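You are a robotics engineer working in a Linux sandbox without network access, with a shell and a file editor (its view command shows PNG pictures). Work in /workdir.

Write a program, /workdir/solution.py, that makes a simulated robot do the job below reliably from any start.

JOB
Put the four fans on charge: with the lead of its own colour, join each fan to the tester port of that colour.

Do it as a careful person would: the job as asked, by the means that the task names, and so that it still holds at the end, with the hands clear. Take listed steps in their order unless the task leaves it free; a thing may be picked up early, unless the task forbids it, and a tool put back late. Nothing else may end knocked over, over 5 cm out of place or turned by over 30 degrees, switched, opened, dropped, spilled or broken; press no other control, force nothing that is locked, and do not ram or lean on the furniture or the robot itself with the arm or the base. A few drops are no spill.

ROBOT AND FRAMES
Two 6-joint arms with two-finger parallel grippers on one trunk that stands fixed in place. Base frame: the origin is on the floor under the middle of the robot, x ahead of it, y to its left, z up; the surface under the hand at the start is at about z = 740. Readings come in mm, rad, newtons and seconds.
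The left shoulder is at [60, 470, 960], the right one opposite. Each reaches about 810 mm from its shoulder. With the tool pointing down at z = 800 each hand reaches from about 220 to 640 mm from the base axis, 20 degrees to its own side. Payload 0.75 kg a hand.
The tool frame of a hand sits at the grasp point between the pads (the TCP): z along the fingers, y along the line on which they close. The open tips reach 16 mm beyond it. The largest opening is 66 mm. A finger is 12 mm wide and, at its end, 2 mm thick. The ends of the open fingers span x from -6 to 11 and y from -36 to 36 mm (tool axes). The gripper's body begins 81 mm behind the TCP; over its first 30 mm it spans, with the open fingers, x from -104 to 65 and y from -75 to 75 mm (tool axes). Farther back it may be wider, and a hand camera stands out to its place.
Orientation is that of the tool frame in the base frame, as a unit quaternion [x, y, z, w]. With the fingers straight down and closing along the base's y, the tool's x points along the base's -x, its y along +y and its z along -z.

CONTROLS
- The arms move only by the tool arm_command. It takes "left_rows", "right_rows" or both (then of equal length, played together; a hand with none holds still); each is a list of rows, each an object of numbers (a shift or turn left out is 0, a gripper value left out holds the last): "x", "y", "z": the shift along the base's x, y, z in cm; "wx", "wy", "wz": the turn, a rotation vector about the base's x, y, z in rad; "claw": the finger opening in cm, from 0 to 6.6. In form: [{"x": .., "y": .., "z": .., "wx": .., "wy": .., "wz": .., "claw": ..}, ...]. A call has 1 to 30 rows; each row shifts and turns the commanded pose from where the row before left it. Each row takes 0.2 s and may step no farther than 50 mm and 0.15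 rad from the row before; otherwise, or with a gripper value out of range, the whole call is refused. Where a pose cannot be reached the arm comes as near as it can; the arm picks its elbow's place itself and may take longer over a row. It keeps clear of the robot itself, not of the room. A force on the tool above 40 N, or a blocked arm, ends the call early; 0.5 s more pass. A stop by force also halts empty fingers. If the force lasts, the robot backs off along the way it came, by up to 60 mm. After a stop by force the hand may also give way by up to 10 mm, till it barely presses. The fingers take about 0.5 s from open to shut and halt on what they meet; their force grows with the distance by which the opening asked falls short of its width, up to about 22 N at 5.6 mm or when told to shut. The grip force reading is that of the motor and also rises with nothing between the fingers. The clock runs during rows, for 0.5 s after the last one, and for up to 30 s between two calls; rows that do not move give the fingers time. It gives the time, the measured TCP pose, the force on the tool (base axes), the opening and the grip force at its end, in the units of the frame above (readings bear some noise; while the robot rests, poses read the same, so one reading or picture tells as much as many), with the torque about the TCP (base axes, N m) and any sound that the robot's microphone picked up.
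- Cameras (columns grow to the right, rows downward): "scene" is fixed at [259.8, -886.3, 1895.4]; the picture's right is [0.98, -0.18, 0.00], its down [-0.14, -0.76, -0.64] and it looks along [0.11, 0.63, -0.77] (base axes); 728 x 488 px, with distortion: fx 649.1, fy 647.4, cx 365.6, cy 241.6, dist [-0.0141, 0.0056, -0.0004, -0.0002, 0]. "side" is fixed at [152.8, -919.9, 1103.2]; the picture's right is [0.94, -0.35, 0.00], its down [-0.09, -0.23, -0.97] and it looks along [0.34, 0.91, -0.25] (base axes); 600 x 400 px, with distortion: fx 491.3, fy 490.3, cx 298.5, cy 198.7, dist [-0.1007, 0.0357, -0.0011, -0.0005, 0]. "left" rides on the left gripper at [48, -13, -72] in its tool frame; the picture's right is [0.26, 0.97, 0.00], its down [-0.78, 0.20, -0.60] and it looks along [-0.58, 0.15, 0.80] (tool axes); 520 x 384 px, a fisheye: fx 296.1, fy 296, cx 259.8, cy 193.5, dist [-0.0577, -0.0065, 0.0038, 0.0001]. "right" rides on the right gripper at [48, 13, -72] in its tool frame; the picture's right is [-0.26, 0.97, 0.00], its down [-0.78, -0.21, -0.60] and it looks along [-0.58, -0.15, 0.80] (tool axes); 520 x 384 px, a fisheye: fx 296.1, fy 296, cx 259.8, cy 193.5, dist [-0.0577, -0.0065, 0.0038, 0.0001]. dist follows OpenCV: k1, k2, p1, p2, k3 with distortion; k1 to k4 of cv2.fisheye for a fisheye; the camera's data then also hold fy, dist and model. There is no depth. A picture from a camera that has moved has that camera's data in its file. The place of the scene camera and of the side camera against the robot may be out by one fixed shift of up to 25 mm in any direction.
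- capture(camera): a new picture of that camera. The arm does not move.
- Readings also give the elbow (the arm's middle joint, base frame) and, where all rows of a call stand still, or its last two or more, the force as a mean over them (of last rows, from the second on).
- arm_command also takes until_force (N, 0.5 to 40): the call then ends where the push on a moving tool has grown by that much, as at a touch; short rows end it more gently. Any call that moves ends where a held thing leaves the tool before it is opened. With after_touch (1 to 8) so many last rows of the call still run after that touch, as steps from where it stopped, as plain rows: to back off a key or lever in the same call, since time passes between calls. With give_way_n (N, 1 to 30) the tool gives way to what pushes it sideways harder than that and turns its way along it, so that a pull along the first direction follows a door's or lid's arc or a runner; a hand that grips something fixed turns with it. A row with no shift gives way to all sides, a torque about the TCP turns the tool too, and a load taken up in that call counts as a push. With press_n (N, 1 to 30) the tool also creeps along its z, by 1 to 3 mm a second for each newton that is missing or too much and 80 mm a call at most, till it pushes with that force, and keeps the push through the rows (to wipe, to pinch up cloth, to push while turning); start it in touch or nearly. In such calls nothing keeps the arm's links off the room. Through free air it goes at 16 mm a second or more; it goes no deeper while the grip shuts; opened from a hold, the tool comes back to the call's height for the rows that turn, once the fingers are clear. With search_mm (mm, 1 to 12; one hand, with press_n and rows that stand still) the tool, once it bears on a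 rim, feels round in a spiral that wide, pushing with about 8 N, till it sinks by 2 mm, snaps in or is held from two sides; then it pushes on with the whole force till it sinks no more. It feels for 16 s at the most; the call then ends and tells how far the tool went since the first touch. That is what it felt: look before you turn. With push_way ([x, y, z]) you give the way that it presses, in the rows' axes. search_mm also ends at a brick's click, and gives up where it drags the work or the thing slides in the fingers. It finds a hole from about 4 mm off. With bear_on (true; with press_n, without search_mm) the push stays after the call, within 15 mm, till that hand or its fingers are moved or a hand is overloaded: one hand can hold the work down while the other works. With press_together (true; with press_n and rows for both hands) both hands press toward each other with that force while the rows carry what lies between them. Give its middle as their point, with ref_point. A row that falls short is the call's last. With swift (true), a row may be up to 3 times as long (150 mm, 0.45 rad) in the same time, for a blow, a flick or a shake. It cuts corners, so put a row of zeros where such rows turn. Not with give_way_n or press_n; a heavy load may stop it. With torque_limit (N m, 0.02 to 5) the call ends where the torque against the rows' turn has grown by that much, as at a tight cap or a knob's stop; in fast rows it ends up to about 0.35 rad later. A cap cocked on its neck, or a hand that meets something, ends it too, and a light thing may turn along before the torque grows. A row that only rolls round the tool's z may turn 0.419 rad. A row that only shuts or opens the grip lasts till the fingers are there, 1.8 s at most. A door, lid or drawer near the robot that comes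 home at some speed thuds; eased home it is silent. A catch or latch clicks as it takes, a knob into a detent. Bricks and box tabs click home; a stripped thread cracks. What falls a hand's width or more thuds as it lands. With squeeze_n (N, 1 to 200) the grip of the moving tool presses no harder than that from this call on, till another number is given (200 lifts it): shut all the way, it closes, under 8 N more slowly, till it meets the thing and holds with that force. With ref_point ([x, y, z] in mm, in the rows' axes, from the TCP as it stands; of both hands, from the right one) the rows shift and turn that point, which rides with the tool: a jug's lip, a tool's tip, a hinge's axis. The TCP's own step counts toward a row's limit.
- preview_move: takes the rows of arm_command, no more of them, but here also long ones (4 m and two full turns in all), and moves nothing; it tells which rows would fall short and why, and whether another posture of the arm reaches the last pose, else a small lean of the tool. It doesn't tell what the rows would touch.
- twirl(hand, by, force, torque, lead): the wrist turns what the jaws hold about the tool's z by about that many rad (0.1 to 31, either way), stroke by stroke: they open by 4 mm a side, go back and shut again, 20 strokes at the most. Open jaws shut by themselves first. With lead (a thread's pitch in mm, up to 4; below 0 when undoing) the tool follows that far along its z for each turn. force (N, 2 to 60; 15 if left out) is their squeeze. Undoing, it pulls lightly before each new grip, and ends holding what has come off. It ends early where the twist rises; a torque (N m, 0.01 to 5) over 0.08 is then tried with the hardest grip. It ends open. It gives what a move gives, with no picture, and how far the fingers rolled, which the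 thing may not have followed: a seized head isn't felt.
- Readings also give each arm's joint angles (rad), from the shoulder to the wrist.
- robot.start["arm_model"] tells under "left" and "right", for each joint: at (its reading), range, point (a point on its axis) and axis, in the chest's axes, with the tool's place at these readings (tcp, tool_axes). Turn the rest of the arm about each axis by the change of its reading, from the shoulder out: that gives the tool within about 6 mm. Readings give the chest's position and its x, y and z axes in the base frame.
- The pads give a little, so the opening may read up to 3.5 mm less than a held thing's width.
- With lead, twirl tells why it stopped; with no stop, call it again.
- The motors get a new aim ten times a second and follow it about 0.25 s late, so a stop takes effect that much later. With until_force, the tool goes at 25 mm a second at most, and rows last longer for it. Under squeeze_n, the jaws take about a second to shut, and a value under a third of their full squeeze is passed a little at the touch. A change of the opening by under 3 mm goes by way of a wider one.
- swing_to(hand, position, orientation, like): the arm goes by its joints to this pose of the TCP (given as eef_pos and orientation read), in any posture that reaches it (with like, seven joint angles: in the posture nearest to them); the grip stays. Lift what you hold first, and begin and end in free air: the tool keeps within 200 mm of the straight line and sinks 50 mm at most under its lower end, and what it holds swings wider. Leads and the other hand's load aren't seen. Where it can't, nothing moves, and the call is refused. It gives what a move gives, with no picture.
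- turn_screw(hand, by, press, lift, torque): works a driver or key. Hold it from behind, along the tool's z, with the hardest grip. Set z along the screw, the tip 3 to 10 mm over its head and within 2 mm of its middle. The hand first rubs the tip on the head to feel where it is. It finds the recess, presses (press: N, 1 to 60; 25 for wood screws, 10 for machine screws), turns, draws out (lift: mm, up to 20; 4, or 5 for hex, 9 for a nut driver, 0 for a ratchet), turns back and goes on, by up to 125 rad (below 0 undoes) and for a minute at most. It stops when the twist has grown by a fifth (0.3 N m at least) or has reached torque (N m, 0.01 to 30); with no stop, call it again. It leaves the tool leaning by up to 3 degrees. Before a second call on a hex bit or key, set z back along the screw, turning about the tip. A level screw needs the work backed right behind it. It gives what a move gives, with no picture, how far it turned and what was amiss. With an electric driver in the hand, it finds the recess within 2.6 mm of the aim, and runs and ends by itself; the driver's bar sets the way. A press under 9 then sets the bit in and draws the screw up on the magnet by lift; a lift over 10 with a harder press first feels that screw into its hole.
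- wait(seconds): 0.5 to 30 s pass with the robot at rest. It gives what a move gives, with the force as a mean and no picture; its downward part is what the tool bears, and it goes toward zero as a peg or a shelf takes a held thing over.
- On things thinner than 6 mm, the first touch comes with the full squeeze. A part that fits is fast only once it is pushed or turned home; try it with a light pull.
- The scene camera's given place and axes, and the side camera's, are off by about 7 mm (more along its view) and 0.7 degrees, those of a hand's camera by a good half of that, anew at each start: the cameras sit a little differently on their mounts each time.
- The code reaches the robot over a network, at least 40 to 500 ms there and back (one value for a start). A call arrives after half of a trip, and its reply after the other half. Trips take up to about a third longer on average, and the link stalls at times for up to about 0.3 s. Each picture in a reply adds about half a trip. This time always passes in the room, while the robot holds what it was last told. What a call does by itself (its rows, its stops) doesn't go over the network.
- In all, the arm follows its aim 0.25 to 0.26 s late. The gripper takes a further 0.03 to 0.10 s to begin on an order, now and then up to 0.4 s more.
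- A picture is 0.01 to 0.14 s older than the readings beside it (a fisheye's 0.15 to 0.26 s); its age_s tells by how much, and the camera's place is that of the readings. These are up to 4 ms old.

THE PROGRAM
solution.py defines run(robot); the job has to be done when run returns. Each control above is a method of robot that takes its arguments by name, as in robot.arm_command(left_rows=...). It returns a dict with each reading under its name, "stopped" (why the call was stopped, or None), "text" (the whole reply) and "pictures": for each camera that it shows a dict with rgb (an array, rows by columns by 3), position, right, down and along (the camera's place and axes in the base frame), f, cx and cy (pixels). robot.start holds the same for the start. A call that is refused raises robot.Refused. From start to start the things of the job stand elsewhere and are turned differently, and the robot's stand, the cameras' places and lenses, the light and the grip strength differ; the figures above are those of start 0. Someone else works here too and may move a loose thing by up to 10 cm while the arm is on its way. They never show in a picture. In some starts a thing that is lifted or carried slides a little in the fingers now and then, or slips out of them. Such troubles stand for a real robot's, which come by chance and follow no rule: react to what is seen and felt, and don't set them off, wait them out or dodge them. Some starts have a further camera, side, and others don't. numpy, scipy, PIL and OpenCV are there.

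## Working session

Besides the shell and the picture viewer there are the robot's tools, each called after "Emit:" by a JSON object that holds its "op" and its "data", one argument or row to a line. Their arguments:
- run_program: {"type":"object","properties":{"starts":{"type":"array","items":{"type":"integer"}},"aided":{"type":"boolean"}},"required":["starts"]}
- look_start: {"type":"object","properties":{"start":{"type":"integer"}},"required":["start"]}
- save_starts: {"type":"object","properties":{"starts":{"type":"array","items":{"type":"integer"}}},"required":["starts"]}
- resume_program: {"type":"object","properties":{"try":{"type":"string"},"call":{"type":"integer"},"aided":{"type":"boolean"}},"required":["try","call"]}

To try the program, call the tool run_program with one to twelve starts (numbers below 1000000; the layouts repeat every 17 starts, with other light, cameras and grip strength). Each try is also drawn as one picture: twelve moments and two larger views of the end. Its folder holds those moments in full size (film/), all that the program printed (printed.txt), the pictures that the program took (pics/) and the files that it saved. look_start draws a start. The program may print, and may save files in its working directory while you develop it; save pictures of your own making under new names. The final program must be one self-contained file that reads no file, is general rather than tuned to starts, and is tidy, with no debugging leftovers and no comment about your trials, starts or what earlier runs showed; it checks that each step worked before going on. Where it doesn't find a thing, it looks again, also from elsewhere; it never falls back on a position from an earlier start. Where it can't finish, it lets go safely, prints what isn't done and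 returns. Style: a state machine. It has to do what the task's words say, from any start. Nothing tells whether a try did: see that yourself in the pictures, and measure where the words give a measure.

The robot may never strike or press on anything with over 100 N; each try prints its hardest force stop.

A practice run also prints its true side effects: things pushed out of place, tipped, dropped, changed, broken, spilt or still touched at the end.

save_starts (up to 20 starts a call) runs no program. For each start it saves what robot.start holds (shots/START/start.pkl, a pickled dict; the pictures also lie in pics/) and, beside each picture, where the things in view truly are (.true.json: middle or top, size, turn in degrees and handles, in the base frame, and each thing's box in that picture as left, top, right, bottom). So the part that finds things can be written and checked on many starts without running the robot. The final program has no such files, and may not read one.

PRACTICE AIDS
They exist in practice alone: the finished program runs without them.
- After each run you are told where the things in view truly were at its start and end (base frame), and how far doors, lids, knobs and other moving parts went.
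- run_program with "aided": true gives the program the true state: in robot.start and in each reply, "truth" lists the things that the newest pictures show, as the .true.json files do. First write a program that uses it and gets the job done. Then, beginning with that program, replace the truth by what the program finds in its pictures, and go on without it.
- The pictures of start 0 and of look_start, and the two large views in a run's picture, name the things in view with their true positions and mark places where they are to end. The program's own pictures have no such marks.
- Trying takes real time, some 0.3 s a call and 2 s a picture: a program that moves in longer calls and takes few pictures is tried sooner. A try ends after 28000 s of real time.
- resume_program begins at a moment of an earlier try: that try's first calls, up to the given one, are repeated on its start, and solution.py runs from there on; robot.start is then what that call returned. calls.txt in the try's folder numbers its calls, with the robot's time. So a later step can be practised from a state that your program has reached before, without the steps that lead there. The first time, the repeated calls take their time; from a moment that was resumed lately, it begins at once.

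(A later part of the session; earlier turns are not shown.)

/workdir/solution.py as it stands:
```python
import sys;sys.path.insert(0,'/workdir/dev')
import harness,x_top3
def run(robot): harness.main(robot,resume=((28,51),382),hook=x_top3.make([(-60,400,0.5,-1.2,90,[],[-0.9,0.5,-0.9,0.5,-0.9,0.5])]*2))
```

```bash
cd /workdir && cat src/f_find.py src/g_skills.py
```

```text
# ---------------------------------------------------------------- finding things

TILTS = [(0, np.pi / 2), (0.45, 0), (-0.25, 0), (0.3, 0.7), (0.3, -0.7)]  # Pitch and roll.


def spread(*deviations):
    return np.diag(np.square(deviations))


def find_mount(shots, mount):
    """The camera's true pose on the hand, from pictures of the fingers at known openings."""
    grid = np.stack(np.meshgrid(*[np.arange(-13, 13.1)] * 3), -1).reshape(-1, 3)
    score = 0
    for view, opening in shots:
        edges = finger_edges(opening)
        normals = edges.outline(view, mount)[1]
        pixels = view.project(edges.point - grid[:, None], mount)
        light = np.log(cv2.GaussianBlur(view.image.mean(2), (0, 0), 1) + 0.05)
        score = score + (sample(light, pixels + 3 * normals) - sample(light, pixels - 3 * normals)).sum(1)
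    mount, covariance = shifted(mount, grid[score.argmax()]), spread(3, 3, 3, 0.005, 0.005, 0.005)
    shares = []
    for view, opening in shots:
        fit = fit_edges(view, finger_edges(opening), lambda step: nudged(mount, step), covariance, (5, 3, 2, 2))
        mount = nudged(mount, fit.step)
        covariance = np.linalg.inv(np.linalg.inv(covariance) + 0.5 * fit.information)
        shares.append(fit.matched.mean())
    return mount if np.mean(shares) > 0.6 else None


def find_plates(view):
    """The middle pixel of each port's plate that shows whole: a coloured rectangle on black."""
    plates = {}
    for colour in HUES:
        for contour in cv2.findContours(view.colour_mask(colour), cv2.RETR_EXTERNAL, cv2.CHAIN_APPROX_NONE)[0]:
            if len(contour) < 40 or not sample(view.usable, contour[:, 0], smooth=False).all():
                continue
            middle = view.on_plane(contour[:, 0].mean(0), 2, PORT_Z)
            outline = view.on_plane(contour[:, 0], 0, middle[0])
            width, height = np.ptp(outline[:, 1:], axis=0)
            fill = cv2.contourArea(outline[:, 1:].astype(np.float32)) / max(width * height, 1)
            around = sample(view.hsv, view.project(middle + 1.3 * (outline - middle)))[:, 2]
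            if 26 < width < 54 and 20 < height < 48 and fill > 0.7 and np.percentile(around, 70) < 0.5:
                plates[colour] = view.project(0.5 * (outline.min(0) + outline.max(0)))
    return plates


def read_fan_colour(view, y):
    """The colour of the fan at this place, or None if it does not show clearly."""
    face = view.hull_mask([box_corners(HANDLE_XS[:1], (y - 10, y + 10), (115, HEAD_Z + 10))])
    counts = {colour: int((view.colour_mask(colour, 0.17) & face & view.usable).sum()) for colour in HUES}
    first, second = sorted(counts, key=counts.get, reverse=True)[:2]
    return first if counts[first] > 0.3 * face.sum() + 40 + 3 * counts[second] else None


def level_grid(middle, half):
    steps = np.arange(-half, half + 0.01)
    return np.stack(np.meshgrid(middle[0] + steps, middle[1] + steps, middle[2]), -1)[:, :, 0]


def plug_seeds(view, mask, height):
    """Places at a height where the colour lies too broad to be cable."""
    eye, above = view.pose[:3, 3], view.pose[2, 3] - height
    if above < 20 or not mask.any():
        return []
    points = level_grid(np.r_[eye[:2] + 0.5 * above * view.pose[:2, 2], height], 1.8 * above)
    flat = sample(mask, view.project(points), smooth=False)
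    flat &= np.linalg.norm(points - eye, axis=-1) < 2.4 * above
    depth = cv2.GaussianBlur(cv2.distanceTransform(flat, cv2.DIST_L2, 5), (0, 0), 1.2)
    seeds = []
    while depth.max() > 3.4 and len(seeds) < 8:
        row, column = np.unravel_index(depth.argmax(), depth.shape)
        seeds.append(points[row, column])
        cv2.circle(depth, (int(column), int(row)), 12, 0, -1)
    return seeds


def rough_plug_poses(view, evidence, seed):
    """The places and headings near a seed at which a plug's outline suits the colour best."""
    shape = PLUGS["narrow"]._replace(width=14.5)
    patch = sample(evidence, view.project(level_grid(seed, 46)))
    slant = (seed - view.pose[:3, 3])[:2] / (view.pose[2, 3] - seed[2])
    results = []
    for yaw in np.radians(np.arange(0, 360, 10)):
        parts = []
        for solid in (plug_body(shape), plug_sleeve(shape)):
            points = solid @ turn(yaw * Z).T
            corners = np.round((points[:, :2] + points[:, 2:] * slant + 36) * 16).astype(np.int32)
            parts.append(cv2.fillConvexPoly(np.zeros((73, 73), np.uint8), cv2.convexHull(corners), 1, shift=4))
        body, sleeve = parts
        template = np.where(body, 1, np.where(sleeve, 2, np.where(grown(body, 4) > grown(sleeve, 2), -0.7, 0)))
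        scores = cv2.matchTemplate(patch, template.astype(np.float32), cv2.TM_CCORR)
        row, column = np.unravel_index(scores.argmax(), scores.shape)
        results.append((scores.max(), seed + (column - 10, row - 10, 0), yaw))
    first = max(results, key=lambda result: result[0])
    second = max((r for r in results if abs(wrap(r[2] - first[2])) > 0.6), key=lambda result: result[0])
    return [first[1:], second[1:]]


def fit_plug(view, plug, covariance, reaches, mask, hidden=0.4):
    """Fit a plug's outline to its colour, starting from where it is. The score tells how well it suits the picture."""
    shape, step = PLUGS[plug.kind], np.zeros(6)

    def place_camera(step):
        return inverse(nudged(plug.pose, step)) @ view.pose

    for stage in (reaches, (2, 2)):
        camera = place_camera(step)
        past_sleeve = view.without(view.hull_mask([plug_sleeve(shape)], camera, margin=2))
        edges = plug_edges(shape, plug.colour, camera[:3, 3])
        fit = fit_edges(past_sleeve, edges, place_camera, covariance, stage, step, mask)
        step = fit.step
    camera = place_camera(step)
    body, sleeve = (view.hull_mask([solid], camera) for solid in (plug_body(shape), plug_sleeve(shape)))
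    outline = fit.matched.sum() / max(fit.seen.sum(), (1 - hidden) * len(fit.seen))
    score = outline * min(1, view.share(mask, body) / 0.85) ** 2
    score *= min(1, 0.25 + view.share(mask, sleeve & (1 - grown(body, 1))))
    return plug._replace(pose=nudged(plug.pose, step), score=score, distance=np.linalg.norm(camera[:3, 3]))


def fit_lying_plug(view, colour, kinds, seed, level, mask):
    """The plug that suits the colour round a seed best. If none that lies flat does, it may be tilted or on its side."""
    distance = np.linalg.norm(seed - view.pose[:3, 3])
    scale = view.focal[0] / distance
    guesses = rough_plug_poses(view, (2.0 * mask - view.usable).astype(np.float32), seed)

    def best_fit(tilts, covariance):
        fits = []
        for (place, yaw), kind, tilt in product(guesses, kinds, tilts):
            pose = resting(PLUGS[kind], np.r_[place[:2], level], yaw, *tilt)
            ray = place - view.pose[:3, 3]
            pose[:2, 3] += ray[:2] * (pose[2, 3] - place[2]) / ray[2]
            fits.append(fit_plug(view, Plug(colour, kind, pose), covariance, (2 + 1.5 * scale, 2 + 0.5 * scale), mask))
        return max(fits, key=lambda plug: plug.score)

    flat = best_fit([(0, 0)], spread(3, 3, 1.2, 0.02, 0.02, 0.12))
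    enough, handicap = (0.9, 0.08) if distance < CLOSE_UP else (0.72, 0.2)
    if flat.score > enough:
        return flat
    tilted = best_fit(TILTS, spread(3, 3, 2, 0.15, 0.15, 0.15))
    return max(flat, tilted._replace(score=tilted.score - handicap), key=lambda plug: plug.score)


def find_plugs(view, colour, kinds, level):
    """The plugs of this colour and these kinds that lie at a level in this picture, the clearest first."""
    view = view.past_other_leads(colour)
    mask = view.lead_mask(colour) & view.usable
    plugs = []
    for seed in plug_seeds(view, mask, level + 4.5):
        clear = [plug for plug in plugs if plug.score > 0.7]
        if len(clear) == len(kinds):
            break
        if all(np.linalg.norm(carry(inverse(plug.pose), seed) / (24, 9, 99)) > 1 for plug in clear):
            plugs.append(fit_lying_plug(view, colour, kinds, seed, level, mask))
    plugs.sort(key=lambda plug: -plug.score)
    return [plug for i, plug in enumerate(plugs)
            if plug.score > 0.42 and all(gap_between(plug.pose, other.pose) > 12 for other in plugs[:i])]


def fit_held_plug(view, held, mount):
    """The plug in the fingers as this picture shows it. It is told from the paler fans by its own saturation."""
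    view = view.past_other_leads(held.colour)
    view.pose = inverse(held.pose) @ mount
    around = view.hull_mask([plug_body(PLUGS[held.kind])], margin=8) & view.usable & view.lead_mask(held.colour)
    mask = view.colour_mask(held.colour, 0.82 * np.percentile(np.r_[view.hsv[around > 0, 1], 0.5], 75))

    def fit(start):
        return fit_plug(view, held._replace(pose=start), spread(2, 0.4, 1, 0.015, 0.06, 0.015), (8, 4), mask, 0.65)

    best = fit(np.eye(4))
    if best.score < 0.8:
        starts = [frame(turn(pitch * Y), (x, 0, z)) for x, z, pitch in product((-6, 0, 6), (-4, 0, 4), (-0.3, 0, 0.3))]
        other = max(map(fit, starts), key=lambda plug: plug.score)
        best = other if other.score > best.score + 0.12 else best
    # The plug's distance shows only by its size, so a small change along the line of sight is mostly noise.
    rise, sight = best.pose[2, 3], view.pose[:3, 3]
    noise = 0.6 * rise / max(sight[2], 25) * sight if abs(rise) < 2.2 else 0
    return best._replace(pose=held.pose @ shifted(best.pose, -noise))


def shows_plug(view, plug):
    """Whether a plug's colour fills the place where it should be; None if too little of that place shows."""
    view = view.past_other_leads(plug.colour)
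    body, sleeve = (view.hull_mask([solid]) for solid in plug_solids(plug))
    if np.count_nonzero(body & view.usable) < 0.4 * np.count_nonzero(body) + 20:
        return None
    if level_of(plug) < HOLDER_TOP:
        return view.share(view.lead_mask(plug.colour), body) > 0.66
    # In front of its fan, a plug stands out only by being more vivid.
    handle = view.hull_mask([box_corners(HANDLE_XS[:1], plug.pose[1, 3] + (-17, 17), (100, 145))])
    vividness = view.hsv[..., 1] * view.hsv[..., 2] * view.colour_mask(plug.colour, 0.1)
    inside, beside = (vividness[(part & view.usable) > 0] for part in (body, handle & (1 - grown(body | sleeve, 3))))
    return bool(np.median(inside) > 1.6 * np.median(beside)) if len(beside) else None


class TableMap:
    """What the hand cameras have shown of the table: where the plugs lie and where each lead runs."""

    PITCH = 5.0

    def __init__(self, room):
        self.room = room
        xs, ys = np.arange(-230, 301, self.PITCH), np.arange(-600, 601, self.PITCH)
        self.cells = np.stack(np.meshgrid(xs, ys, [2.0]), -1)[:, :, 0]
        self.open = room.distance(self.cells.reshape(-1, 3)).reshape(len(ys), len(xs)) > 0
        self.unseen = self.open.copy()
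        self.traces = {colour: np.zeros_like(self.open) for colour in HUES}
        self.plugs = []
        self.hints = {}

    def distances(self, place):
        return np.linalg.norm(self.cells[..., :2] - place[:2], axis=-1)

    def cell_of(self, place):
        return np.unravel_index(self.distances(place).argmin(), self.open.shape)

    def note(self, view):
        view = view.without(view.hull_mask(fan_solids(), margin=2))
        table = view.without(view.hull_mask(tester_solids((0, TESTER_DEPTH), (0, TESTER_TOP)), margin=2))
        top = view.without(1 - view.hull_mask(tester_solids((0, TESTER_DEPTH), (TESTER_TOP + 2, TESTER_TOP + 14))))
        eye, pixels = view.pose[:3, 3], view.project(self.cells)
        shown = sample(table.usable, pixels, smooth=False) > 0
        shown &= np.linalg.norm(self.cells - eye, axis=-1) < min(420, 2.3 * eye[2])
        clear = cv2.erode(shown.astype(np.uint8), disc(5)) > 0
        self.unseen &= ~clear
        for colour in HUES:
            self.traces[colour][shown] = sample(grown(view.lead_mask(colour), 2), pixels, smooth=False)[shown]
            kinds = [kind for kind in PLUGS if (colour, kind) not in self.room.seated]
            found = kinds and find_plugs(table, colour, kinds, 0) + find_plugs(top, colour, kinds, TESTER_TOP)
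            found = sorted(found, key=lambda plug: -plug.score)[:len(kinds)]
            self.forget(lambda old: old.colour == colour and (
                clear[self.cell_of(old.pose[:3, 3])] or any(gap_between(old.pose, new.pose) < 12 for new in found)))
            self.plugs = found + self.plugs

    def forget(self, stale):
        """Drop the sightings that are stale, and keep their places as hints for the next search."""
        self.hints.update({plug[:2]: plug.pose[:3, 3] for plug in reversed(self.plugs) if stale(plug)})
        self.plugs = [plug for plug in self.plugs if not stale(plug)]

    def find(self, colour, kind):
        """The newest clear sighting of this plug, or else one that may have been taken for the lead's other end."""
        plugs = [plug for plug in self.plugs if plug.colour == colour]
        others = sum(plug.kind != kind for plug in plugs) + ((colour, OTHER_END[kind]) in self.room.seated)
        fitting = [plug for plug in plugs if plug.kind == kind or others > 1 and plug.distance > CLOSE_UP]
        return min(fitting, key=lambda plug: (plug.kind != kind, plug.score < 0.6), default=None)

    def likeliest(self, missing, start):
        """The unseen spot where these plugs are likeliest to be, or None. It counts as seen from now on."""
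        weights = np.zeros(self.open.shape, np.float32)
        for colour, kind in missing:
            weight = 0.05 + (cv2.distanceTransform(1 - self.traces[colour].astype(np.uint8), cv2.DIST_L2, 3) < 14)
            if (colour, kind) in self.hints:
                weight = weight + 6 * np.exp(-0.5 * (self.distances(self.hints[colour, kind]) / 70) ** 2)
            weights += weight * (self.room.slack(Plug(colour, kind, None), self.cells) > -90)
        weights = cv2.GaussianBlur(weights * self.unseen, (0, 0), 12) * self.unseen / (400 + self.distances(start))
        if weights.max() <= 0:
            return None
        spot = self.cells.reshape(-1, 3)[weights.argmax()]
        self.unseen &= self.distances(spot) > 45
        return spot

    def free_radius(self, plug):
        """How far each cell is from other leads, from other plugs and from the edge of the open table."""
        taken = ~self.open | np.any([trace for colour, trace in self.traces.items() if colour != plug.colour], 0)
        for other in self.plugs:
            taken |= self.distances(other.pose[:3, 3]) < 20
        return self.PITCH * cv2.distanceTransform(np.pad(1 - taken.astype(np.uint8), 1), cv2.DIST_L2, 5)[1:-1, 1:-1]

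    def neighbours(self, plug):
        return [other for other in self.plugs if gap_between(other.pose, plug.pose) > 9]

    def hems_in(self, plug, opening):
        """Whether another plug lies where the fingers have to come down."""
        beside = np.linspace(PLUGS[plug.kind].width / 2, opening / 2 + 2, 4)
        points = carry(plug.pose, box_corners((-9, -3, 3), np.r_[-beside, beside], [0]))
        return any((np.abs(carry(inverse(other.pose), points)) < (21, PLUGS[other.kind].width / 2, 9)).all(1).any()
                   for other in self.neighbours(plug))
# ---------------------------------------------------------------- getting about and taking bearings

PARK_HEIGHT, CRUISE_HEIGHT = 290.0, 170.0

# Fingertips, heading and lean of the left hand; the right hand's are mirrored.
CALIBRATION_VIEWS = [((-110, 90, 110), 0.0, LEAN), ((-90, 200, 120), -0.44, 0.17), ((-100, 60, 150), 0.44, 0.35)]


class Surveyor:
    """Moves the arms about and finds out where the bench stands."""

    def __init__(self, robot):
        self.robot = robot
        self.arms = {side: Arm(robot, side) for side in ("left", "right")}
        self.bench_place, self.room = None, None
        self.port_colours, self.fan_colours = None, [None] * len(FAN_YS)

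    def parking_pose(self, arm):
        return arm.calibration.bench @ hand_pose((300, arm.sign * 420, TABLE_Z + PARK_HEIGHT))

    def clear_start(self, arm):
        """Rise above the fans, wherever they stand, and go to the arm's own side."""
        raised = shifted(arm.pose, max(0, PARK_HEIGHT - arm.tip[2]) * Z)
        arm.move(raised, self.parking_pose(arm))

    def park(self, arm):
        goal = self.parking_pose(arm)
        return gap_between(arm.pose, goal) < 70 or any(self.go(arm, goal, CRUISE_HEIGHT, 66) for _ in range(3))

    def travel(self, arm, goal, height=CRUISE_HEIGHT, opening=None):
        """Go to a pose by a free way, with the other arm parked. Tells whether the arm got there."""
        parked = all(self.park(other) for other in self.arms.values() if other is not arm)
        return parked and self.go(arm, goal, height, opening)

    def go(self, arm, goal, height, opening):
        arm.slop = np.eye(4)
        path = self.room.route(arm, goal, max(arm.opening, opening or 0), height)
        return path is not None and arm.follow(path, opening, stride=30 if arm.held else 40, rest=1)

    def calibrate(self, arm):
        """Find the camera on the hand and the bench in the camera, then refine both from further poses."""
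        if not (any(self.measure_mount(arm) for _ in range(3)) and self.find_bench(arm)):
            return False
        for (x, y, z), yaw, lean in CALIBRATION_VIEWS:
            if self.travel(arm, hand_pose((x, arm.sign * y, z), arm.sign * yaw, lean), z):
                self.track(arm, arm.look(), (10, 6, 3, 2, 2))
        return True

    def measure_mount(self, arm):
        shots = []
        for opening in (30, 66):
            arm.grip(opening)
            shots.append((arm.capture(), arm.opening))
        mount = find_mount(shots, arm.read_mount)
        if mount is not None:
            arm.mount = mount
        return mount is not None

    def find_bench(self, arm):
        """Sweep the camera along the table until all the ports have shown, and take a first bearing."""
        arm.calibration.reset(TABLE_Z * Z)
        arm.slop = np.eye(4)
        middle = 50 if self.bench_place is None else self.bench_place[1]
        places = {}
        for aside in (20, -70, 120, -160, 220, 20):
            arm.move(hand_pose((295, middle + arm.sign * aside, 160), 0, np.radians(34)), rest=1)
            view = arm.look()
            plates = find_plates(view)
            places.update({colour: view.on_plane(pixel, 2, PORT_Z) for colour, pixel in plates.items()})
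            if len(places) == len(PORT_YS):
                self.port_colours = sorted(places, key=lambda colour: -places[colour][1])
                self.bench_place = np.mean(list(places.values()), 0) * (1, 1, 0) + TABLE_Z * Z
                self.room = Room(STAND_EDGE - self.bench_place[0])
            if self.port_colours and len(plates) >= 2 and self.take_bearing(arm, view, plates):
                return True
        return False

    def take_bearing(self, arm, view, plates):
        points = np.array([(0, PORT_YS[self.port_colours.index(colour)], PORT_Z) for colour in plates])
        pixels = np.array(list(plates.values()))
        calibration = arm.calibration
        calibration.reset(self.bench_place)
        pose, jacobian = calibration.predict(arm.angles, view.read_tool, arm.mount)
        root = np.linalg.cholesky(jacobian @ calibration.covariance @ jacobian.T)
        result = least_squares(lambda u: np.r_[(view.project(points, nudged(pose, root @ u)) - pixels).ravel(), u],
                               np.zeros(6))
        view.pose = nudged(pose, root @ result.x)
        if result.cost < 40:
            self.read_fans(view)
            if self.track(arm, view, (12, 8, 4, 2, 2), root @ result.x):
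                return True
        calibration.reset(TABLE_Z * Z)
        return False

    def read_fans(self, view):
        self.fan_colours = [colour or read_fan_colour(view, y) for colour, y in zip(self.fan_colours, FAN_YS)]

    def track(self, arm, view, reaches=(5, 3, 2, 2), start=None):
        """Find the camera's true pose from the edges of the bench, and learn from it."""
        calibration = arm.calibration
        pose, jacobian = calibration.predict(arm.angles, view.read_tool, arm.mount)
        covariance = jacobian @ calibration.covariance @ jacobian.T + calibration.SLOP
        edges = bench_edges(pose[:3, 3], self.port_colours, self.fan_colours)
        fit = fit_edges(self.past_plugs(arm, view), edges, lambda step: nudged(pose, step), covariance, reaches, start)
        if fit.matched.sum() < max(30, 0.55 * fit.seen.sum()):
            return False
        calibration.update(jacobian, fit.information, fit.pull)
        view.pose = nudged(pose, fit.step)
        arm.slop = inverse(calibration.true_pose(arm.angles, view.read_tool)) @ view.pose @ inverse(arm.mount)
        self.read_fans(view)
        return True

    def past_plugs(self, arm, view):
        """The part of a picture that no plug in a socket or in the fingers hides."""
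        plugs = list(self.room.seated.values())
        if arm.held:
            plugs.append(arm.held._replace(pose=view.pose @ inverse(arm.mount) @ arm.held.pose))
        return view.without(view.hull_mask([solid for plug in plugs for solid in plug_solids(plug, 25)], margin=3))

    def seat_of(self, colour, kind):
        """The pose of a plug in its socket."""
        ys, colours = (PORT_YS, self.port_colours) if kind == "wide" else (FAN_YS, self.fan_colours)
        return seated_pose(kind, ys[colours.index(colour)])

    def fan_shift(self, arm, view, colour):
        """How far a fan's socket is from its usual place: the fan stands loose in its holder."""
        edges = bench_edges(view.pose[:3, 3], self.port_colours, [c if c == colour else None for c in self.fan_colours])
        edges.items = [item for item in edges.items if item[-1].split()[0] in ("handle", "socket", "head")]
        seat = self.seat_of(colour, "narrow")
        view = self.past_plugs(arm, view)
        fit = fit_edges(view, edges.done(), lambda step: seat @ inverse(nudged(seat, step)) @ view.pose,
                        spread(1.5, 1.5, 0.5, 0.02, 0.03, 0.03), (6, 4, 2, 2))
        mouth = PLUGS["narrow"].length / 2 * X
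        return carry(nudged(seat, fit.step), mouth) - carry(seat, mouth)
```

```bash
cd /workdir && cat src/b_view.py src/c_models.py; cat dev/lib.py; cat dev/ed.py
```

```text
# ---------------------------------------------------------------- pictures

def white_of(rgb):
    """The colour that the grey table and walls have in this picture."""
    pixels = rgb[::4, ::4].reshape(-1, 3).astype(float)
    pixels = pixels[(pixels.mean(1) > np.percentile(pixels.mean(1), 55)) & (pixels.max(1) < 253)]
    white = np.median(pixels, 0)
    grey = pixels[np.ptp(pixels / white, axis=1) < 0.1 * (pixels / white).mean(1)]
    if len(grey) < 50:
        return white
    return np.median(grey / grey.mean(1, keepdims=True), 0) * np.median(grey.mean(1))


class View:
    """A hand camera's picture, scaled so that the table is white, with its fisheye lens."""

    def __init__(self, picture, white):
        self.image = (picture["rgb"] / white).astype(np.float32)
        u, _, v = np.linalg.svd(np.array([picture[k] for k in ("right", "down", "along")]).T)
        self.read_pose = frame(u @ v, picture["position"])
        self.pose = self.read_pose
        self.focal = np.array([picture["f"], picture.get("fy", picture["f"])])
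        self.centre = np.array([picture["cx"], picture["cy"]])
        self.dist = np.asarray(picture["dist"], float)
        self.hsv = cv2.cvtColor(cv2.GaussianBlur(self.image, (0, 0), 0.6), cv2.COLOR_RGB2HSV)
        rows, columns = np.indices(self.image.shape[:2])
        self.usable = (np.hypot(columns - self.centre[0], rows - self.centre[1]) < 280).astype(np.uint8)
        self.usable[:3], self.usable[-3:], self.usable[:, :3], self.usable[:, -3:] = 0, 0, 0, 0

    def _stretch(self, angle):
        k, a = self.dist, angle * angle
        return 1 + a * (k[0] + a * (k[1] + a * (k[2] + a * k[3])))

    def project(self, points, camera=None):
        camera = self.pose if camera is None else camera
        local = (np.asarray(points, float) - camera[:3, 3]) @ camera[:3, :3]
        radius = np.maximum(np.hypot(local[..., 0], local[..., 1]), 1e-9)
        angle = np.minimum(np.arctan2(radius, local[..., 2]), 1.5)
        return local[..., :2] * (angle * self._stretch(angle) / radius)[..., None] * self.focal + self.centre

    def rays(self, pixels):
        flat = (np.asarray(pixels, float) - self.centre) / self.focal
        radius = np.maximum(np.linalg.norm(flat, axis=-1, keepdims=True), 1e-9)
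        angle = radius
        for _ in range(10):
            angle = radius / self._stretch(angle)
        return np.concatenate([flat * np.sin(angle) / radius, np.cos(angle)], -1) @ self.pose[:3, :3].T

    def on_plane(self, pixels, axis, level):
        rays = self.rays(pixels)
        return self.pose[:3, 3] + rays * ((level - self.pose[axis, 3]) / rays[..., axis])[..., None]

    def colour_mask(self, colour, saturation=0.3):
        hue, sat, value = np.moveaxis(self.hsv, -1, 0)
        return ((np.abs(hue - HUES[colour]) < 18) & (sat > saturation) & (sat * value > 0.05)).astype(np.uint8)

    def lead_mask(self, colour, share=0.55):
        return self.colour_mask(colour, share * LEAD_SATURATIONS[colour])

    def share(self, mask, part):
        """How much of what shows of a part of the picture a mask covers; a half if nothing of it shows."""
        part = part & self.usable
        return (np.count_nonzero(part & mask) + 1) / (np.count_nonzero(part) + 2)

    def without(self, mask):
        """The same picture with a part of it put out of use."""
        view = copy(self)
        view.usable = self.usable & (1 - mask)
        return view

    def past_other_leads(self, colour):
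        return self.without(grown(np.max([self.lead_mask(other) for other in HUES if other != colour], 0), 2))

    def hull_mask(self, solids, camera=None, margin=0):
        """Where convex solids, each given by points on its outline, lie in the picture."""
        camera = self.pose if camera is None else camera
        mask = np.zeros(self.image.shape[:2], np.uint8)
        for points in solids:
            if ((points - camera[:3, 3]) @ camera[:3, 2]).max() > 0:
                hull = cv2.convexHull(np.round(self.project(points, camera) * 16).astype(np.int32))
                cv2.fillConvexPoly(mask, hull, 1, shift=4)
        return grown(mask, margin)


def disc(radius):
    return cv2.getStructuringElement(cv2.MORPH_ELLIPSE, (2 * radius + 1, 2 * radius + 1))


def grown(mask, radius):
    return cv2.dilate(mask, disc(radius)) if radius else mask


def sample(image, pixels, smooth=True):
    pixels = np.asarray(pixels, np.float32)
    grid = pixels if pixels.ndim == 3 else pixels[None]
    values = cv2.remap(image, grid[..., 0], grid[..., 1], cv2.INTER_LINEAR if smooth else cv2.INTER_NEAREST)
    return values if pixels.ndim == 3 else values[0]


class Edges:
    """Points on a model's edges. Across each, going outward, a weighted sum of colours drops."""

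    def __init__(self):
        self.items = []

    def line(self, start, end, outward, colour, count, radius=0.0, group=""):
        start, end = np.asarray(start, float), np.asarray(end, float)
        for share in (np.arange(count) + 0.5) / count:
            self.items.append((start + share * (end - start), unit(end - start), outward, colour, radius, group))

    def rectangle(self, middle, half_width, half_height, colour, counts, corner, sign=1, group=""):
        for side in (1, -1):
            mid, half = middle + side * half_height * Z, (half_width - corner) * Y
            self.line(mid - half, mid + half, sign * side * Z, colour, counts[0], group=group)
            mid, half = middle + side * half_width * Y, (half_height - corner) * Z
            self.line(mid - half, mid + half, sign * side * Y, colour, counts[1], group=group)

    def done(self):
        columns = list(zip(*self.items))
        self.point, self.along, self.outward, self.colour, self.radius = (np.array(c, float) for c in columns[:5])
        self.group = np.array(columns[5])
        return self

    def outline(self, view, camera):
        """The pixels of the points and the outward normals there."""
        across = unit(np.cross(self.along, self.point - camera[:3, 3]))
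        across *= np.sign((across * self.outward).sum(1))[:, None]
        points = self.point + across * self.radius[:, None]
        pixels, ahead, beside = view.project([points, points + 0.1 * self.along, points + 0.1 * across], camera)
        normals = unit(ahead - pixels)[:, ::-1] * (1, -1)
        return pixels, normals * np.sign(((beside - pixels) * normals).sum(1))[:, None]


def find_drops(image, pixels, normals, colours, reach, mask=None):
    """How far along each normal the sharpest drop lies, and how steep it is.

    With a mask, any change of colour counts as a drop, but only where the normal leaves the mask.
    """
    steps = np.arange(-reach - 3, reach + 3.01, 0.5)
    lines = pixels[:, None] + steps[:, None] * normals[:, None]
    sideways = normals[:, None, ::-1] * (1, -1)
    slopes = -2 * gaussian_filter1d(sum(sample(image, lines + k * sideways) for k in (-1, 0, 1)) / 3, 1.4, 1, order=1)
    if mask is None:
        slope, leaving = np.einsum("nsc,nc->ns", slopes, colours), 1
    else:
        inside = sample(mask.astype(np.float32), lines)
        slope, leaving = np.linalg.norm(slopes, axis=-1), np.maximum(inside[:, 1:-11] - inside[:, 10:-2], 0)
    inner = slope[:, 6:-6]
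    peaks = (inner >= slope[:, 5:-7]) & (inner >= slope[:, 7:-5])
    strength = np.where(peaks, inner * leaving, 0)
    best = (strength * np.exp(-0.5 * (steps[6:-6] / (1.2 * reach)) ** 2)).argmax(1)
    rows = np.arange(len(pixels))
    before, at, after = (slope[rows, best + k] for k in (5, 6, 7))
    return steps[best + 6] + 0.25 * (before - after) / np.minimum(before - 2 * at + after, -1e-6), strength[rows, best]


Fit = namedtuple("Fit", "step information pull seen matched")


def fit_edges(view, edges, place_camera, covariance, reaches, start=None, mask=None):
    """Fit the parameters of place_camera, which have this covariance about 0, to the picture's edges."""
    prior = np.linalg.inv(covariance)
    step = np.zeros(len(prior)) if start is None else np.array(start, float)
    probes = np.diag(0.01 / np.sqrt(np.diag(prior)))
    for reach in reaches:
        pixels, normals = edges.outline(view, place_camera(step))
        offsets, steepness = find_drops(view.image, pixels, normals, edges.colour, reach, mask)
        seen = sample(view.usable, pixels, smooth=False) > 0
        found = seen & (steepness > 0.022)
        jacobian = np.array([((edges.outline(view, place_camera(step + p))[0] - pixels) * normals).sum(1) / p.sum()
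                             for p in probes]).T
        change = np.zeros(len(step))
        for scale in (0.6 * reach, 0.35 * reach, 0.2 * reach, 0.2 * reach):
            errors = offsets - jacobian @ change
            weights = found / (1 + (errors / (2 * scale)) ** 2) ** 2 / 0.45 ** 2
            information = jacobian.T @ (jacobian * weights[:, None])
            pull = jacobian.T @ (weights * (offsets + jacobian @ step))
            change = np.linalg.solve(information + prior, pull) - step
        step = step + change
    return Fit(step, information, pull, seen, found & (np.abs(offsets - jacobian @ change) < 0.8))


# ---------------------------------------------------------------- models of the things

def finger_edges(opening):
    edges = Edges()
    for side in (1, -1):
        front, back, heel, outer, root = np.array([
            (8.45, 0.08, 16.0), (-1.25, -0.12, 15.6), (-11.7, 2.71, -14.0), (8.45, 1.58, 16.0), (14.55, 14.13, -14.0),
        ]) * (1, side, 1) + side * opening / 2 * Y
        edges.line(0.9 * front + 0.1 * back, 0.1 * front + 0.9 * back, Z - side * Y, DARK, 6)
        edges.line(0.9 * back + 0.1 * heel, heel, -X - side * Y, DARK, 12)
        edges.line(0.9 * outer + 0.1 * root, 0.2 * outer + 0.8 * root, X + side * Y + Z, DARK, 12)
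    return edges.done()


def finger_solids(opening):
    tip = [(8.45, 0, 16), (8.45, 1.5, 16), (-1.25, -0.2, 15.6), (-1.25, 1.5, 15.6)]
    middle = [(14.6, 2.7, -14), (14.6, 14.1, -14), (-11.7, 2.6, -14), (-11.7, 14.1, -14)]
    knuckle = [(18, 4.5, -32), (18, 27, -32), (-18, 4.3, -32), (-18, 27, -32)]
    root = [(20, 5, -40), (20, 42, -40), (20, 5, -65), (20, 42, -65), (-28, 6, -60), (-28, 42, -60)]
    return [np.array(part) * (1, side, 1) + side * opening / 2 * Y
            for side in (1, -1) for part in (tip + middle, middle + knuckle, knuckle + root)]


def ring(middle, radius, count=16):
    angles = np.arange(count) * 2 * np.pi / count
    return middle + radius * (np.cos(angles)[:, None] * Y + np.sin(angles)[:, None] * Z)


def tester_solids(xs, zs):
    """A slab as long as the tester, in short pieces since the lens bends long edges."""
    cuts = np.linspace(-TESTER_HALF, TESTER_HALF, 13)
    return [box_corners(xs, ys, zs) for ys in zip(cuts, cuts[1:])]


def fan_solids():
    solids = []
    for y in FAN_YS:
        solids.append(box_corners(HOLDER_XS, (y - HOLDER_HALF - 2, y + HOLDER_HALF + 2), (TESTER_TOP, HOLDER_TOP)))
        solids.append(box_corners(HANDLE_XS, (y - HANDLE_HALF, y + HANDLE_HALF), (HOLDER_TOP, HEAD_Z)))
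        solids.append(np.vstack([ring(np.array([x, y, HEAD_Z]), HEAD_RADIUS + 1) for x in HEAD_XS]))
    return solids


def bench_edges(eye, port_colours, fan_colours):
    """The edges of the tester and of the fans that show from this place."""
    edges = Edges()
    if eye[0] < -20:
        for y, colour in zip(PORT_YS, port_colours):
            middle = np.array([0, y, np.mean(PLATE_ZS)])
            edges.rectangle(middle, PLATE_HALF, np.ptp(PLATE_ZS) / 2, CHROMA[colour], (8, 6), 4, group="plate")
            if np.linalg.norm(middle - eye) < 190:
                edges.rectangle(np.array([0, y, PORT_Z]), *PORT_RIM, CHROMA[colour], (4, 2), 1.5, -1, "port " + colour)
    if eye[2] > TESTER_TOP + 40:
        for x, outward in zip(LABEL_XS, (-X, X)):
            edges.line((x, -80, TESTER_TOP), (x, 80, TESTER_TOP), outward, LIGHT, 14, group="label")
    for y, colour in zip(FAN_YS, fan_colours):
        if colour is None:
            continue
        wood, paint = CHROMA["yellow"], CHROMA[colour]
        if eye[2] > TESTER_TOP + 15:
            edges.line((HOLDER_XS[0], y - 25, TESTER_TOP), (HOLDER_XS[0], y + 25, TESTER_TOP), -Z, wood, 7, group="holder")
        for side in (1, -1):
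            aside = side * (eye[1] - y)
            if abs(aside - HOLDER_HALF) > 3:
                foot = np.array([HOLDER_XS[int(aside > HOLDER_HALF)], y + side * HOLDER_HALF, TESTER_TOP])
                edges.line(foot + 3 * Z, foot + 33 * Z, side * Y, wood, 5, group="holder")
            half = HANDLE_HALF - HANDLE_ROUND
            x = HANDLE_XS[1] - HANDLE_ROUND if aside > half else HANDLE_XS[0] + HANDLE_ROUND
            edges.line((x, y + side * half, 102), (x, y + side * half, 145), side * Y, paint, 6, HANDLE_ROUND, "handle")
        socket = np.array([HANDLE_XS[0], y, SOCKET_Z])
        if np.linalg.norm(socket - eye) < 190:
            edges.rectangle(socket, *SOCKET_HOLE, LIGHT, (4, 1), 1.0, -1, "socket " + colour)
        middle = np.array([HEAD_XS[0], y, HEAD_Z])
        for point in ring(middle, HEAD_RADIUS, 20):
            outward = unit(point - middle)
            if (point - eye) @ outward > 0:
                along = 0.1 * np.cross(X, outward)
                edges.line(point - along, point + along, outward, paint, 1, group="head")
    return edges.done()


def plug_edges(shape, colour, eye, count=7):
    """The outline of a plug's body from this place in the plug's frame, but for where the sleeve covers it."""
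    edges, axes = Edges(), np.eye(3)
    half = np.array(shape[:3]) / 2 - PLUG_ROUND
    facing = half + GLANCING * np.linalg.norm(eye)
    for run in range(3):
        a, b = (run + 1) % 3, (run + 2) % 3
        for sign_a, sign_b in ((1, 1), (1, -1), (-1, 1), (-1, -1)):
            if (sign_a * eye[a] > facing[a]) != (sign_b * eye[b] > facing[b]):
                outward = sign_a * axes[a] + sign_b * axes[b]
                end = 0.92 * half[run] * axes[run]
                edges.line(half * outward - end, half * outward + end, outward, CHROMA[colour],
                           max(2, round(count * half[run] / 8)), PLUG_ROUND, "xyz"[run])
    return edges.done()


def plug_body(shape):
    half = np.array(shape[:3]) / 2 - 0.3
    return box_corners(*zip(-half, half))


def plug_sleeve(shape, length=SLEEVE_LENGTH):
    back = -shape.length / 2
    return np.vstack([ring(back * X, 3.2, 8), ring((back - length) * X, 2.2, 8)])


def plug_solids(plug, tail=SLEEVE_LENGTH):
    """A plug's body, and its sleeve with the start of the cable, where the plug is."""
    shape = PLUGS[plug.kind]
    return [carry(plug.pose, solid) for solid in (plug_body(shape), plug_sleeve(shape, tail))]


def nose_of(plug):
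    shape = PLUGS[plug.kind]
    return carry(plug.pose, (shape.length / 2 + shape.shell) * X)


def depth_of(shape, rotation):
    """How far a plug's lowest corner lies under its middle."""
    return np.abs(rotation[2]) @ shape[:3] / 2


def resting(shape, place, yaw, pitch=0.0, roll=0.0):
    """The pose of a plug that touches a level surface at a place."""
    rotation = turn(yaw * Z) @ turn(pitch * Y) @ turn(roll * X)
    return frame(rotation, place + depth_of(shape, rotation) * Z)


def level_of(plug):
    """The height of what a plug lies on. Up to a few thicknesses of cable, that is the table."""
    level = plug.pose[2, 3] - depth_of(PLUGS[plug.kind], plug.pose[:3, :3])
    return level if level > 14 else 0.0


def tilt_of(plug):
    """How far a plug's nose points down and how far it is rolled off its broad face, if that showed clearly."""
    if plug.distance > CLOSE_UP or plug.score < 0.7:
        return 0.0, 0.0
    x, y, z = plug.pose[2, :3]
    return -np.arcsin(x), wrap(2 * np.arctan2(y, z)) / 2


def box_points(xs, ys, zs, pitch=11.0):
    """Points all over the surface of a box."""
    grid = np.stack(np.meshgrid(*[np.linspace(a, b, int(np.ceil((b - a) / pitch)) + 1) for a, b in (xs, ys, zs)]), -1)
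    inner = np.zeros(grid.shape[:3], bool)
    inner[1:-1, 1:-1, 1:-1] = True
    return grid[~inner]


HAND_BODY = np.vstack([
    box_points((-22, 24), (-75, 75), (-112, -80)),                                            # rail
    box_points((-32, 28), (-28, 28), (-215, -112)),                                           # motors
    box_points((24, 66), (-24, 24), (-92, -62)),                                              # camera
    box_points((-75, -32), (-21, 21), (-138, -118)),                                          # bracket
    carry(frame(turn(0.436 * Y), (-84, 0, -105)), box_points((-22, 22), (-21, 21), (-28, 0))),  # housing
])


def finger_points(opening):
    points = []
    for solid in finger_solids(opening):
        half = len(solid) // 2
        points += [share * solid[:half] + (1 - share) * solid[-half:] for share in np.linspace(0, 1, 5)]
    return np.vstack(points)


def seated_pose(kind, y):
    """Where a plug sits in the port or in the fan at this place."""
    face = (0, y, PORT_Z) if kind == "wide" else (HANDLE_XS[0], y, SOCKET_Z)
    return frame(place=face - PLUGS[kind].length / 2 * X)


def beyond(values, span):
    return np.maximum(span[0] - values, values - span[1])


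def outside(*gaps):
    """The distance from a solid, given the gaps to it in directions at right angles; below 0 inside."""
    gaps = np.array(gaps)
    return np.sqrt(np.square(np.maximum(gaps, 0)).sum(0)) + np.minimum(gaps.max(0), 0)


def distance_to_bench(points):
    """How far each point lies outside the tester, the holders and the fans."""
    x, y, z = points.T
    aside = np.abs(y - np.array(FAN_YS)[:, None]).min(0)
    radius = np.hypot(aside, z - HEAD_Z)
    return np.min([outside(beyond(x, (0, TESTER_DEPTH)), np.abs(y) - TESTER_HALF, z - TESTER_TOP),
                   outside(beyond(x, TAB_XS), np.abs(y) - TAB_END, z - TAB_TOP),
                   outside(beyond(x, HOLDER_XS), aside - HOLDER_HALF, z - HOLDER_TOP),
                   outside(beyond(x, HANDLE_XS), aside - HANDLE_HALF, z - HEAD_Z),
                   outside(beyond(x, HEAD_XS), radius - HEAD_RADIUS),
                   outside(beyond(x, KNOB_XS), radius - KNOB_RADIUS)], 0)


import glob,sys
sys.path.insert(0,'/workdir')
for _f in sorted(glob.glob('/workdir/src/*.py')):
    exec(compile(open(_f).read(),_f,'exec'))
np.set_printoptions(precision=2,suppress=True,linewidth=200)
import pickle
from tools_montage import montage
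def bgr(view,sc=1): return cv2.resize(np.clip(view.image[...,::-1]*190,0,255).astype(np.uint8),None,fx=sc,fy=sc,interpolation=cv2.INTER_CUBIC)
def dots(im,px,sc,col,r=1):
    for u in px: cv2.circle(im,tuple(np.round((u+.5)*sc-.5).astype(int).tolist()),r,col,-1)
def overlay(view,edges,cam,fit,sc=2,im=None):
    im=bgr(view,sc) if im is None else im;px=edges.outline(view,cam)[0]
    dots(im,px[fit.matched],sc,(0,255,0));dots(im,px[fit.seen&~fit.matched],sc,(0,0,255));return im
class Rec:
    def __init__(s,robot): s.r=robot;s.start=robot.start;s.Refused=robot.Refused;s.log=[('start',{},robot.start)]
    def __getattr__(s,n):
        def f(**k):
            r=getattr(s.r,n)(**k);s.log.append((n,k,r));return r
        return f
    def dump(s): pickle.dump(s.log,open('log.pkl','wb'))
def draw_plug(im,view,p,sc,cam=None):
    cam=view.pose if cam is None else cam
    loc=inverse(p.pose)@cam;sh=PLUGS[p.kind]
    dots(im,plug_edges(sh,p.colour,loc[:3,3]).outline(view,loc)[0],sc,(0,0,255))
    u=(view.project([[20,0,0],[40,0,0]],loc)*sc).astype(int);cv2.line(im,tuple(u[0].tolist()),tuple(u[1].tolist()),(0,255,255),1)
    cv2.putText(im,'%s%.2f'%(p.kind[0],p.score),tuple(u[1].tolist()),0,.45,(255,255,255))
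import re
def sub(f,a,b):
    f='/workdir/src/'+f if '/' not in f else f
    s=open(f).read();assert s.count(a)==1,(f,s.count(a),a);open(f,'w').write(s.replace(a,b))
def put(f,name,new):
    """replace def/class `name` (top level or method) by new text"""
    f='/workdir/src/'+f if '/' not in f else f
    s=open(f).read();m=list(re.finditer(r'^( *)(def|class) %s\b'%name,s,re.M));assert len(m)==1,(f,name,len(m));m=m[0];ind=len(m.group(1))
    e=re.compile(r'\n+(?= {0,%d}[^ \n)\]])'%ind).search(s,m.end());end=e.start() if e else len(s.rstrip('\n'))
    tail=s[end:]
    if not new.strip():tail=tail.lstrip('\n')
    open(f,'w').write(s[:m.start()]+new.strip('\n')+tail)
```

```bash
cd /workdir && bash dev/brief.sh 037 | head -c 2500; echo; sed -n 1,60p runs/037_start51/out.txt | cut -c1-220; cat dev/x3.sh; cat runs/039_start51/out.txt | cut -c1-250
```

```text
#### 037_start51
A382[gn -56,475,6 y101 p0 r92]. pick384[-56,474,8 y100 p4 r92 s0.92 del l] !389:STOP gFAIL8.2 restart393 g15.2 !400:pop unplug draw_out NOTRACK IN.
427 gn(0.0) A427[gn -42,418,11 y132 p4 r71]. pick429[-40,416,9 y133 p7 r91 s0.92 del l] g7.6 A448[gn -40,416,8 y133 p3 r90]. pick450[-43,415,9 y133 p-1 r91 s0.92 rel l] g7.5 relocate462 handy[-105,450 y90] wring.
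472 gn(0.7) A472[gn -102,447,6 y107 p1 r94]. pick474[-102,445,8 y108 p4 r92 s0.92 del l] !479:STOP gFAIL24.5.
485 gn(1.7) A485[gn -104,447,7 y108 p2 r92]. pick487[-103,445,8 y108 p4 r90 s0.92 del l] g7.3 A496[gn -103,444,7 y108 p2 r91]. pick498[-102,445,10 y107 p1 r92 s0.92 rel l] g7.4 relocate510 handy[-155,400 y90] wring.
520 gn(2.4) A520[gn -152,401,7 y103 p2 r97]. pick522[-151,398,9 y104 p7 r94 s0.92 del l] g7.6 A531[gn -150,399,8 y104 p5 r96]. pick533[-152,401,9 y103 p0 r91 s0.92 rel l] g7.3 relocate545 handy[-155,475 y90] wring.
555 gn(3.1) A555[gn -150,455,6 y130 p4 r92]. pick557[-149,454,8 y131 p6 r90 s0.92 del l] g7.4 A566[gn -149,454,8 y131 p3 r91]. pick568[-150,454,10 y130 p2 r91 s0.92 rel l] g7.2 relocate580 handy[-155,375 y90] wring.
590 gn(3.8) A590[gn -147,376,7 y94 p3 r104].. pick595[-147,375,13 y92 p29 r95 s0.58 del l] blind g7.3 A604[gn -147,375,13 y92 p29 r95]. pick611[-145,373,8 y93 p2 r-81 s0.89 rel l] g7.5 relocate618 handy[-155,450 y90] wring.
628 gn(4.5) A628[gn -154,446,7 y108 p2 r95]. pick630[-154,444,8 y108 p4 r93 s0.92 del l] !635:STOP gFAIL8.9.
641 gn(5.5) A641[gn -156,446,7 y108 p4 r91]. pick643[-156,445,8 y110 p2 r91 s0.80 del l] g7.5 A657[gn -155,443,7 y110 p2 r91]. pick659[-156,444,9 y110 p0 r92 s0.92 rel l] g7.4 relocate671 handy[-155,375 y90] wring.
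681 gn(6.2) A681[gn -148,376,7 y92 p4 r107]. pick683[-148,374,8 y93 p3 r-74 s0.92 del l] g7.4 A692[gn -148,374,8 y93 p1 r-72]. pick694[-146,370,18 y91 p23 r-87 s0.80 rel l] blind g7.6 relocate701 handy[-155,300 y90] wringFAIL.
709 gn(6.9) A709[gn -155,317,7 y91 p3 r96]. pick711[-155,314,8 y92 p4 r94 s0.92 del l] g7.5 A720[gn -155,315,8 y92 p3 r95]. pick722[-154,316,9 y91 p-2 r94 s0.92 rel l] g7.5 relocate734 handy[-130,375 y90] wring.
744 gn(7.6) A744[gn -123,376,7 y92 p3 r98]. pick746[-123,372,10 y92 p8 r94 s0.92 del l] g7.3 A755[gn -122,373,8 y92 p6 r97]. pick757[-124,376,8 y91 p-5 r93 s0.92 rel l] g7.6 relocate769 handy[-130,450 y90] wring restart777 g15.3 !784:pop unplug draw_out IN.
804 gn(0.0) A804[gn -68,443,6 y98 p4 r90]. pick806[-68,442,8 y99 p3 r90 s0.92 del l] g7.7 A815[gn -67,441,8 y100 p2 r90]
== approach call 382 t=765 ('green', 'narrow') sb 7.0 gn [-55.9 475.1   6.5] ypr[100.7  -0.   91.6] s0.71 d247
  look 384 eye [-39. 391.  89.] gn -55,473,100 s0.92 p4 r-88
== pick call 384 t=772 ('green', 'narrow') sb 7.0 gn [-55.7 473.8   7.5] ypr[100.1   4.2  91.8] s0.92 d117 deliver left c0.4
  straddle gn [-55.3 473.5   7.5] ypr[100.2   3.4  91.2] s0.97 d93 tip [-56.2  472.5    0.55] rel [-0.83  1.09  0.55] F [-3.9 -0.8  7.5]
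   !call 389 stopped stopped in row 1 (left hand): the force on the tool passed its limit at 40 N (the readings are from after the stop); the commanded pose is now the measured one heard None 
  grasp False w 8.2 hand roll 0
== choose call 393 t=783 ('green', 'narrow') sb 8.0 
== restart call 393 t=783 ('green', 'narrow') sb 8.0 
  track 396 True 46 53 [-0.15  0.04  0.23]
  grasp True w 15.2 hand roll 0
   !call 400 stopped None heard pop 
  unplug True [-63.11 124.95  23.29]
  draw_out True [-26.87 541.67 429.39]
== deliver call 402 t=816 ('green', 'wide') sb 0.0 
== insert call 403 t=824 ('green', 'wide') sb 0.0 
  track 404 True 41 51 [-0.11  0.06  0.17]
  held 404 True [1.4 0.1 5. ] ypr[ 0.2 -2.2 -0.3] s1.00 w 14.7
  track 407 False 24 35 [-0.11  0.01  0.  ]
  track 411 True 37 49 [-0.1  -0.05  0.04]
  held 411 True [0.9 0.1 5.3] ypr[ 0.3 -2.  -0.4] s1.00 w 14.7
  track 414 True 33 38 [-0.24 -0.17  0.07]
  held 414 True [0.8 0.1 5.6] ypr[ 0.4 -2.7 -0.2] s0.86 w 14.7
    creep [-5.9  0.5 -0.7] F [-3.8  3.2  1.7] w 14.7
    creep [-1.5 -0.6 -0.4] F [-2.3  3.   2.1] w 14.7
    creep [ 2.2 -1.  -0. ] F [-3.4  3.4  2.5] w 14.7
    push [ 2.9 -1.1 -0.2] F [-7.4  4.1  3. ] w 14.7
    push [ 6.1  0.2 -0.3] F [-10.9   2.7   3. ] w 14.7
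    push [ 6.6  0.2 -0.2] F [-13.4   3.5   1.8] w 14.7
   !call 421 stopped None heard snap 
    push [10.2  0.6 -0.2] F [-12.5   3.6  -0.6] w 14.7
  push_home True held ('green', 'wide')
== choose call 425 t=856 ('green', 'wide') sb 0.0 
  look_at [-55. 455.]
  look 427 eye [-99. 427. 248.] gn -41,418,132 s0.68
== find call 427 t=862 ('green', 'narrow') sb 0.0 
== approach call 427 t=862 ('green', 'narrow') sb 0.0 gn [-41.9 418.3  10.6] ypr[132.5   4.1  71.1] s0.68 d243
  look 429 eye [ 18. 356.  90.] gn -40,415,133 s0.92 p6 r-89
== pick call 429 t=870 ('green', 'narrow') sb 0.0 gn [-40.3 415.9   8.6] ypr[133.1   6.7  90.9] s0.92 d116 deliver left c0.4
  straddle gn [-39.7 415.7   7.8] ypr[133.1   2.6  90.4] s1.00 d92 tip [-41.03 414.51   0.78] rel [0.05 1.81 0.78] F [-5.1  0.2  7.9]
  grasp True w 7.6 hand roll 0
== approach call 448 t=894 ('green', 'narrow') sb 0.2 gn [-39.7 415.7   7.8] ypr[133.1   2.6  90.4] s1.00 d92
  look 450 eye [  4. 371. 115.] gn -42,415,133 s0.92 p-1 r-88
== pick call 450 t=896 ('green', 'narrow') sb 0.2 gn [-42.8 415.4   9.1] ypr[133.   -1.1  91. ] s0.92 d124 relocate left c0.5
  straddle gn [-41.7 414.3   8.3] ypr[133.5   2.1  90.7] s0.97 d95 tip [-33.28 409.87   0.72] rel [-8.96 -3.04  0.72] F [ 1.5 -0.2  2. ]
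  grasp True w 7.5 hand roll 0
  lifted w 7.5 [6.2 0.  6.7] ypr[ -0.  -18.8   0. ]
== relocate call 462 t=911 ('green', 'narrow') sb 0.2 
  handy 0.0 [-105.   450.     4.3] ypr[90.  0.  0.]
  wring True
== choose call 470 t=930 ('green', 'narrow') sb 0.7 
  look_at [-95. 440.]
  look 472 eye [-139.  416.  248.] gn -101,447,107 s0.68
== find call 472 t=936 ('green', 'narrow') sb 0.7 
== approach call 472 t=936 ('green', 'narrow') sb 0.7 gn [-101.9  447.4    6.5] ypr[107.4   0.6  94.4] s0.68 d246
  look 474 eye [-76. 365.  92.] gn -101,445,107 s0.92 p3 r-88
== pick call 474 t=943 ('green', 'narrow') sb 0.7 gn [-101.6  445.4    7.6] ypr[107.5   4.   91.9] s0.92 d119 deliver left c0.4
  straddle gn [-101.1  445.6    7.5] ypr[107.5   2.8  92.2] s0.97 d94 tip [-100.03  443.73    0.32] rel [-2.14 -0.46  0.32] F [-4.7 -1.2 10.1]
   !call 479 stopped stopped in row 1 (left hand): the force on the tool passed its limit at 40 N (the readings are from after the stop); the commanded pose is now the measured one heard None 
  grasp False w 24.5 hand roll 0
== choose call 483 t=955 ('green', 'narrow') sb 1.7 
printf "import sys;sys.path.insert(0,'/workdir/dev')\nimport harness,x_top3\ndef run(robot): harness.main(robot,resume=((28,51),382),hook=x_top3.make($1))\n" > /workdir/solution.py
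  look_at [-55.94 475.09]
  look 384 eye [-99. 447. 247.] gn -56,475,99 s0.71
  look 386 eye [-46. 412. 115.] gn -55,472,99 s0.92 p4 r-89
  straddle gn [-55.4 473.1   7.9] ypr[100.2   3.9  91. ] s0.97 d93 tip [-52.91 466.95  -0.24] rel [-6.54 -1.36 -0.24] F [-1.  -0.6  3. ]
  grasp True w 7.5 hand roll 0
RESULT width 7.5 gn [-55.6 472.7   8.4] ypr[100.    4.6  90.7] s0.92 d123 gn [-55.4 473.1   7.9] ypr[100.2   3.9  91. ] s0.97 d93
  lifted w 7.5 [ 4.3 -0.   5.9] ypr[  0.  -17.4  -0. ]
TREAT (-60, 400, 0.7, -1.5, 110, [1.4, -1.4, 1.4, -1.4, 1.2, -1.0, 0.7, -0.4], [])
WAY 4 [array([-0.25,  0.56,  2.69,  2.26,  1.36, -1.67])]
  go left True goal [-63. 394.  22.] miss [8. 1. 3.] q [ 0.02  0.35  2.61  2.43  0.53 -1.57]
  look_at [-60. 400.]
  look 410 eye [-110.  381.  242.] gn -52,422,47 s0.91
  look 412 eye [-97. 374. 115.] gn -50,422,46 s0.92 p14 r0
  straddle gn [-50.2 423.3   5.5] ypr[47.2 16.   1.8] s0.76 d93 tip [-53.46 420.57  -0.04] rel [-4.18  0.56 -0.04] F [-1.4  0.1  2.2]
  grasp True w 11.9 hand roll 0
RESULT width 11.9 gn [-50.6 422.8   4.9] ypr[46.8 14.9  0.4] s0.92 d129 gn [-50.2 423.3   5.5] ypr[47.2 16.   1.8] s0.76 d93
END seated 7 calls 421 t 863.7 {('green', 'narrow'): 7.0}
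```

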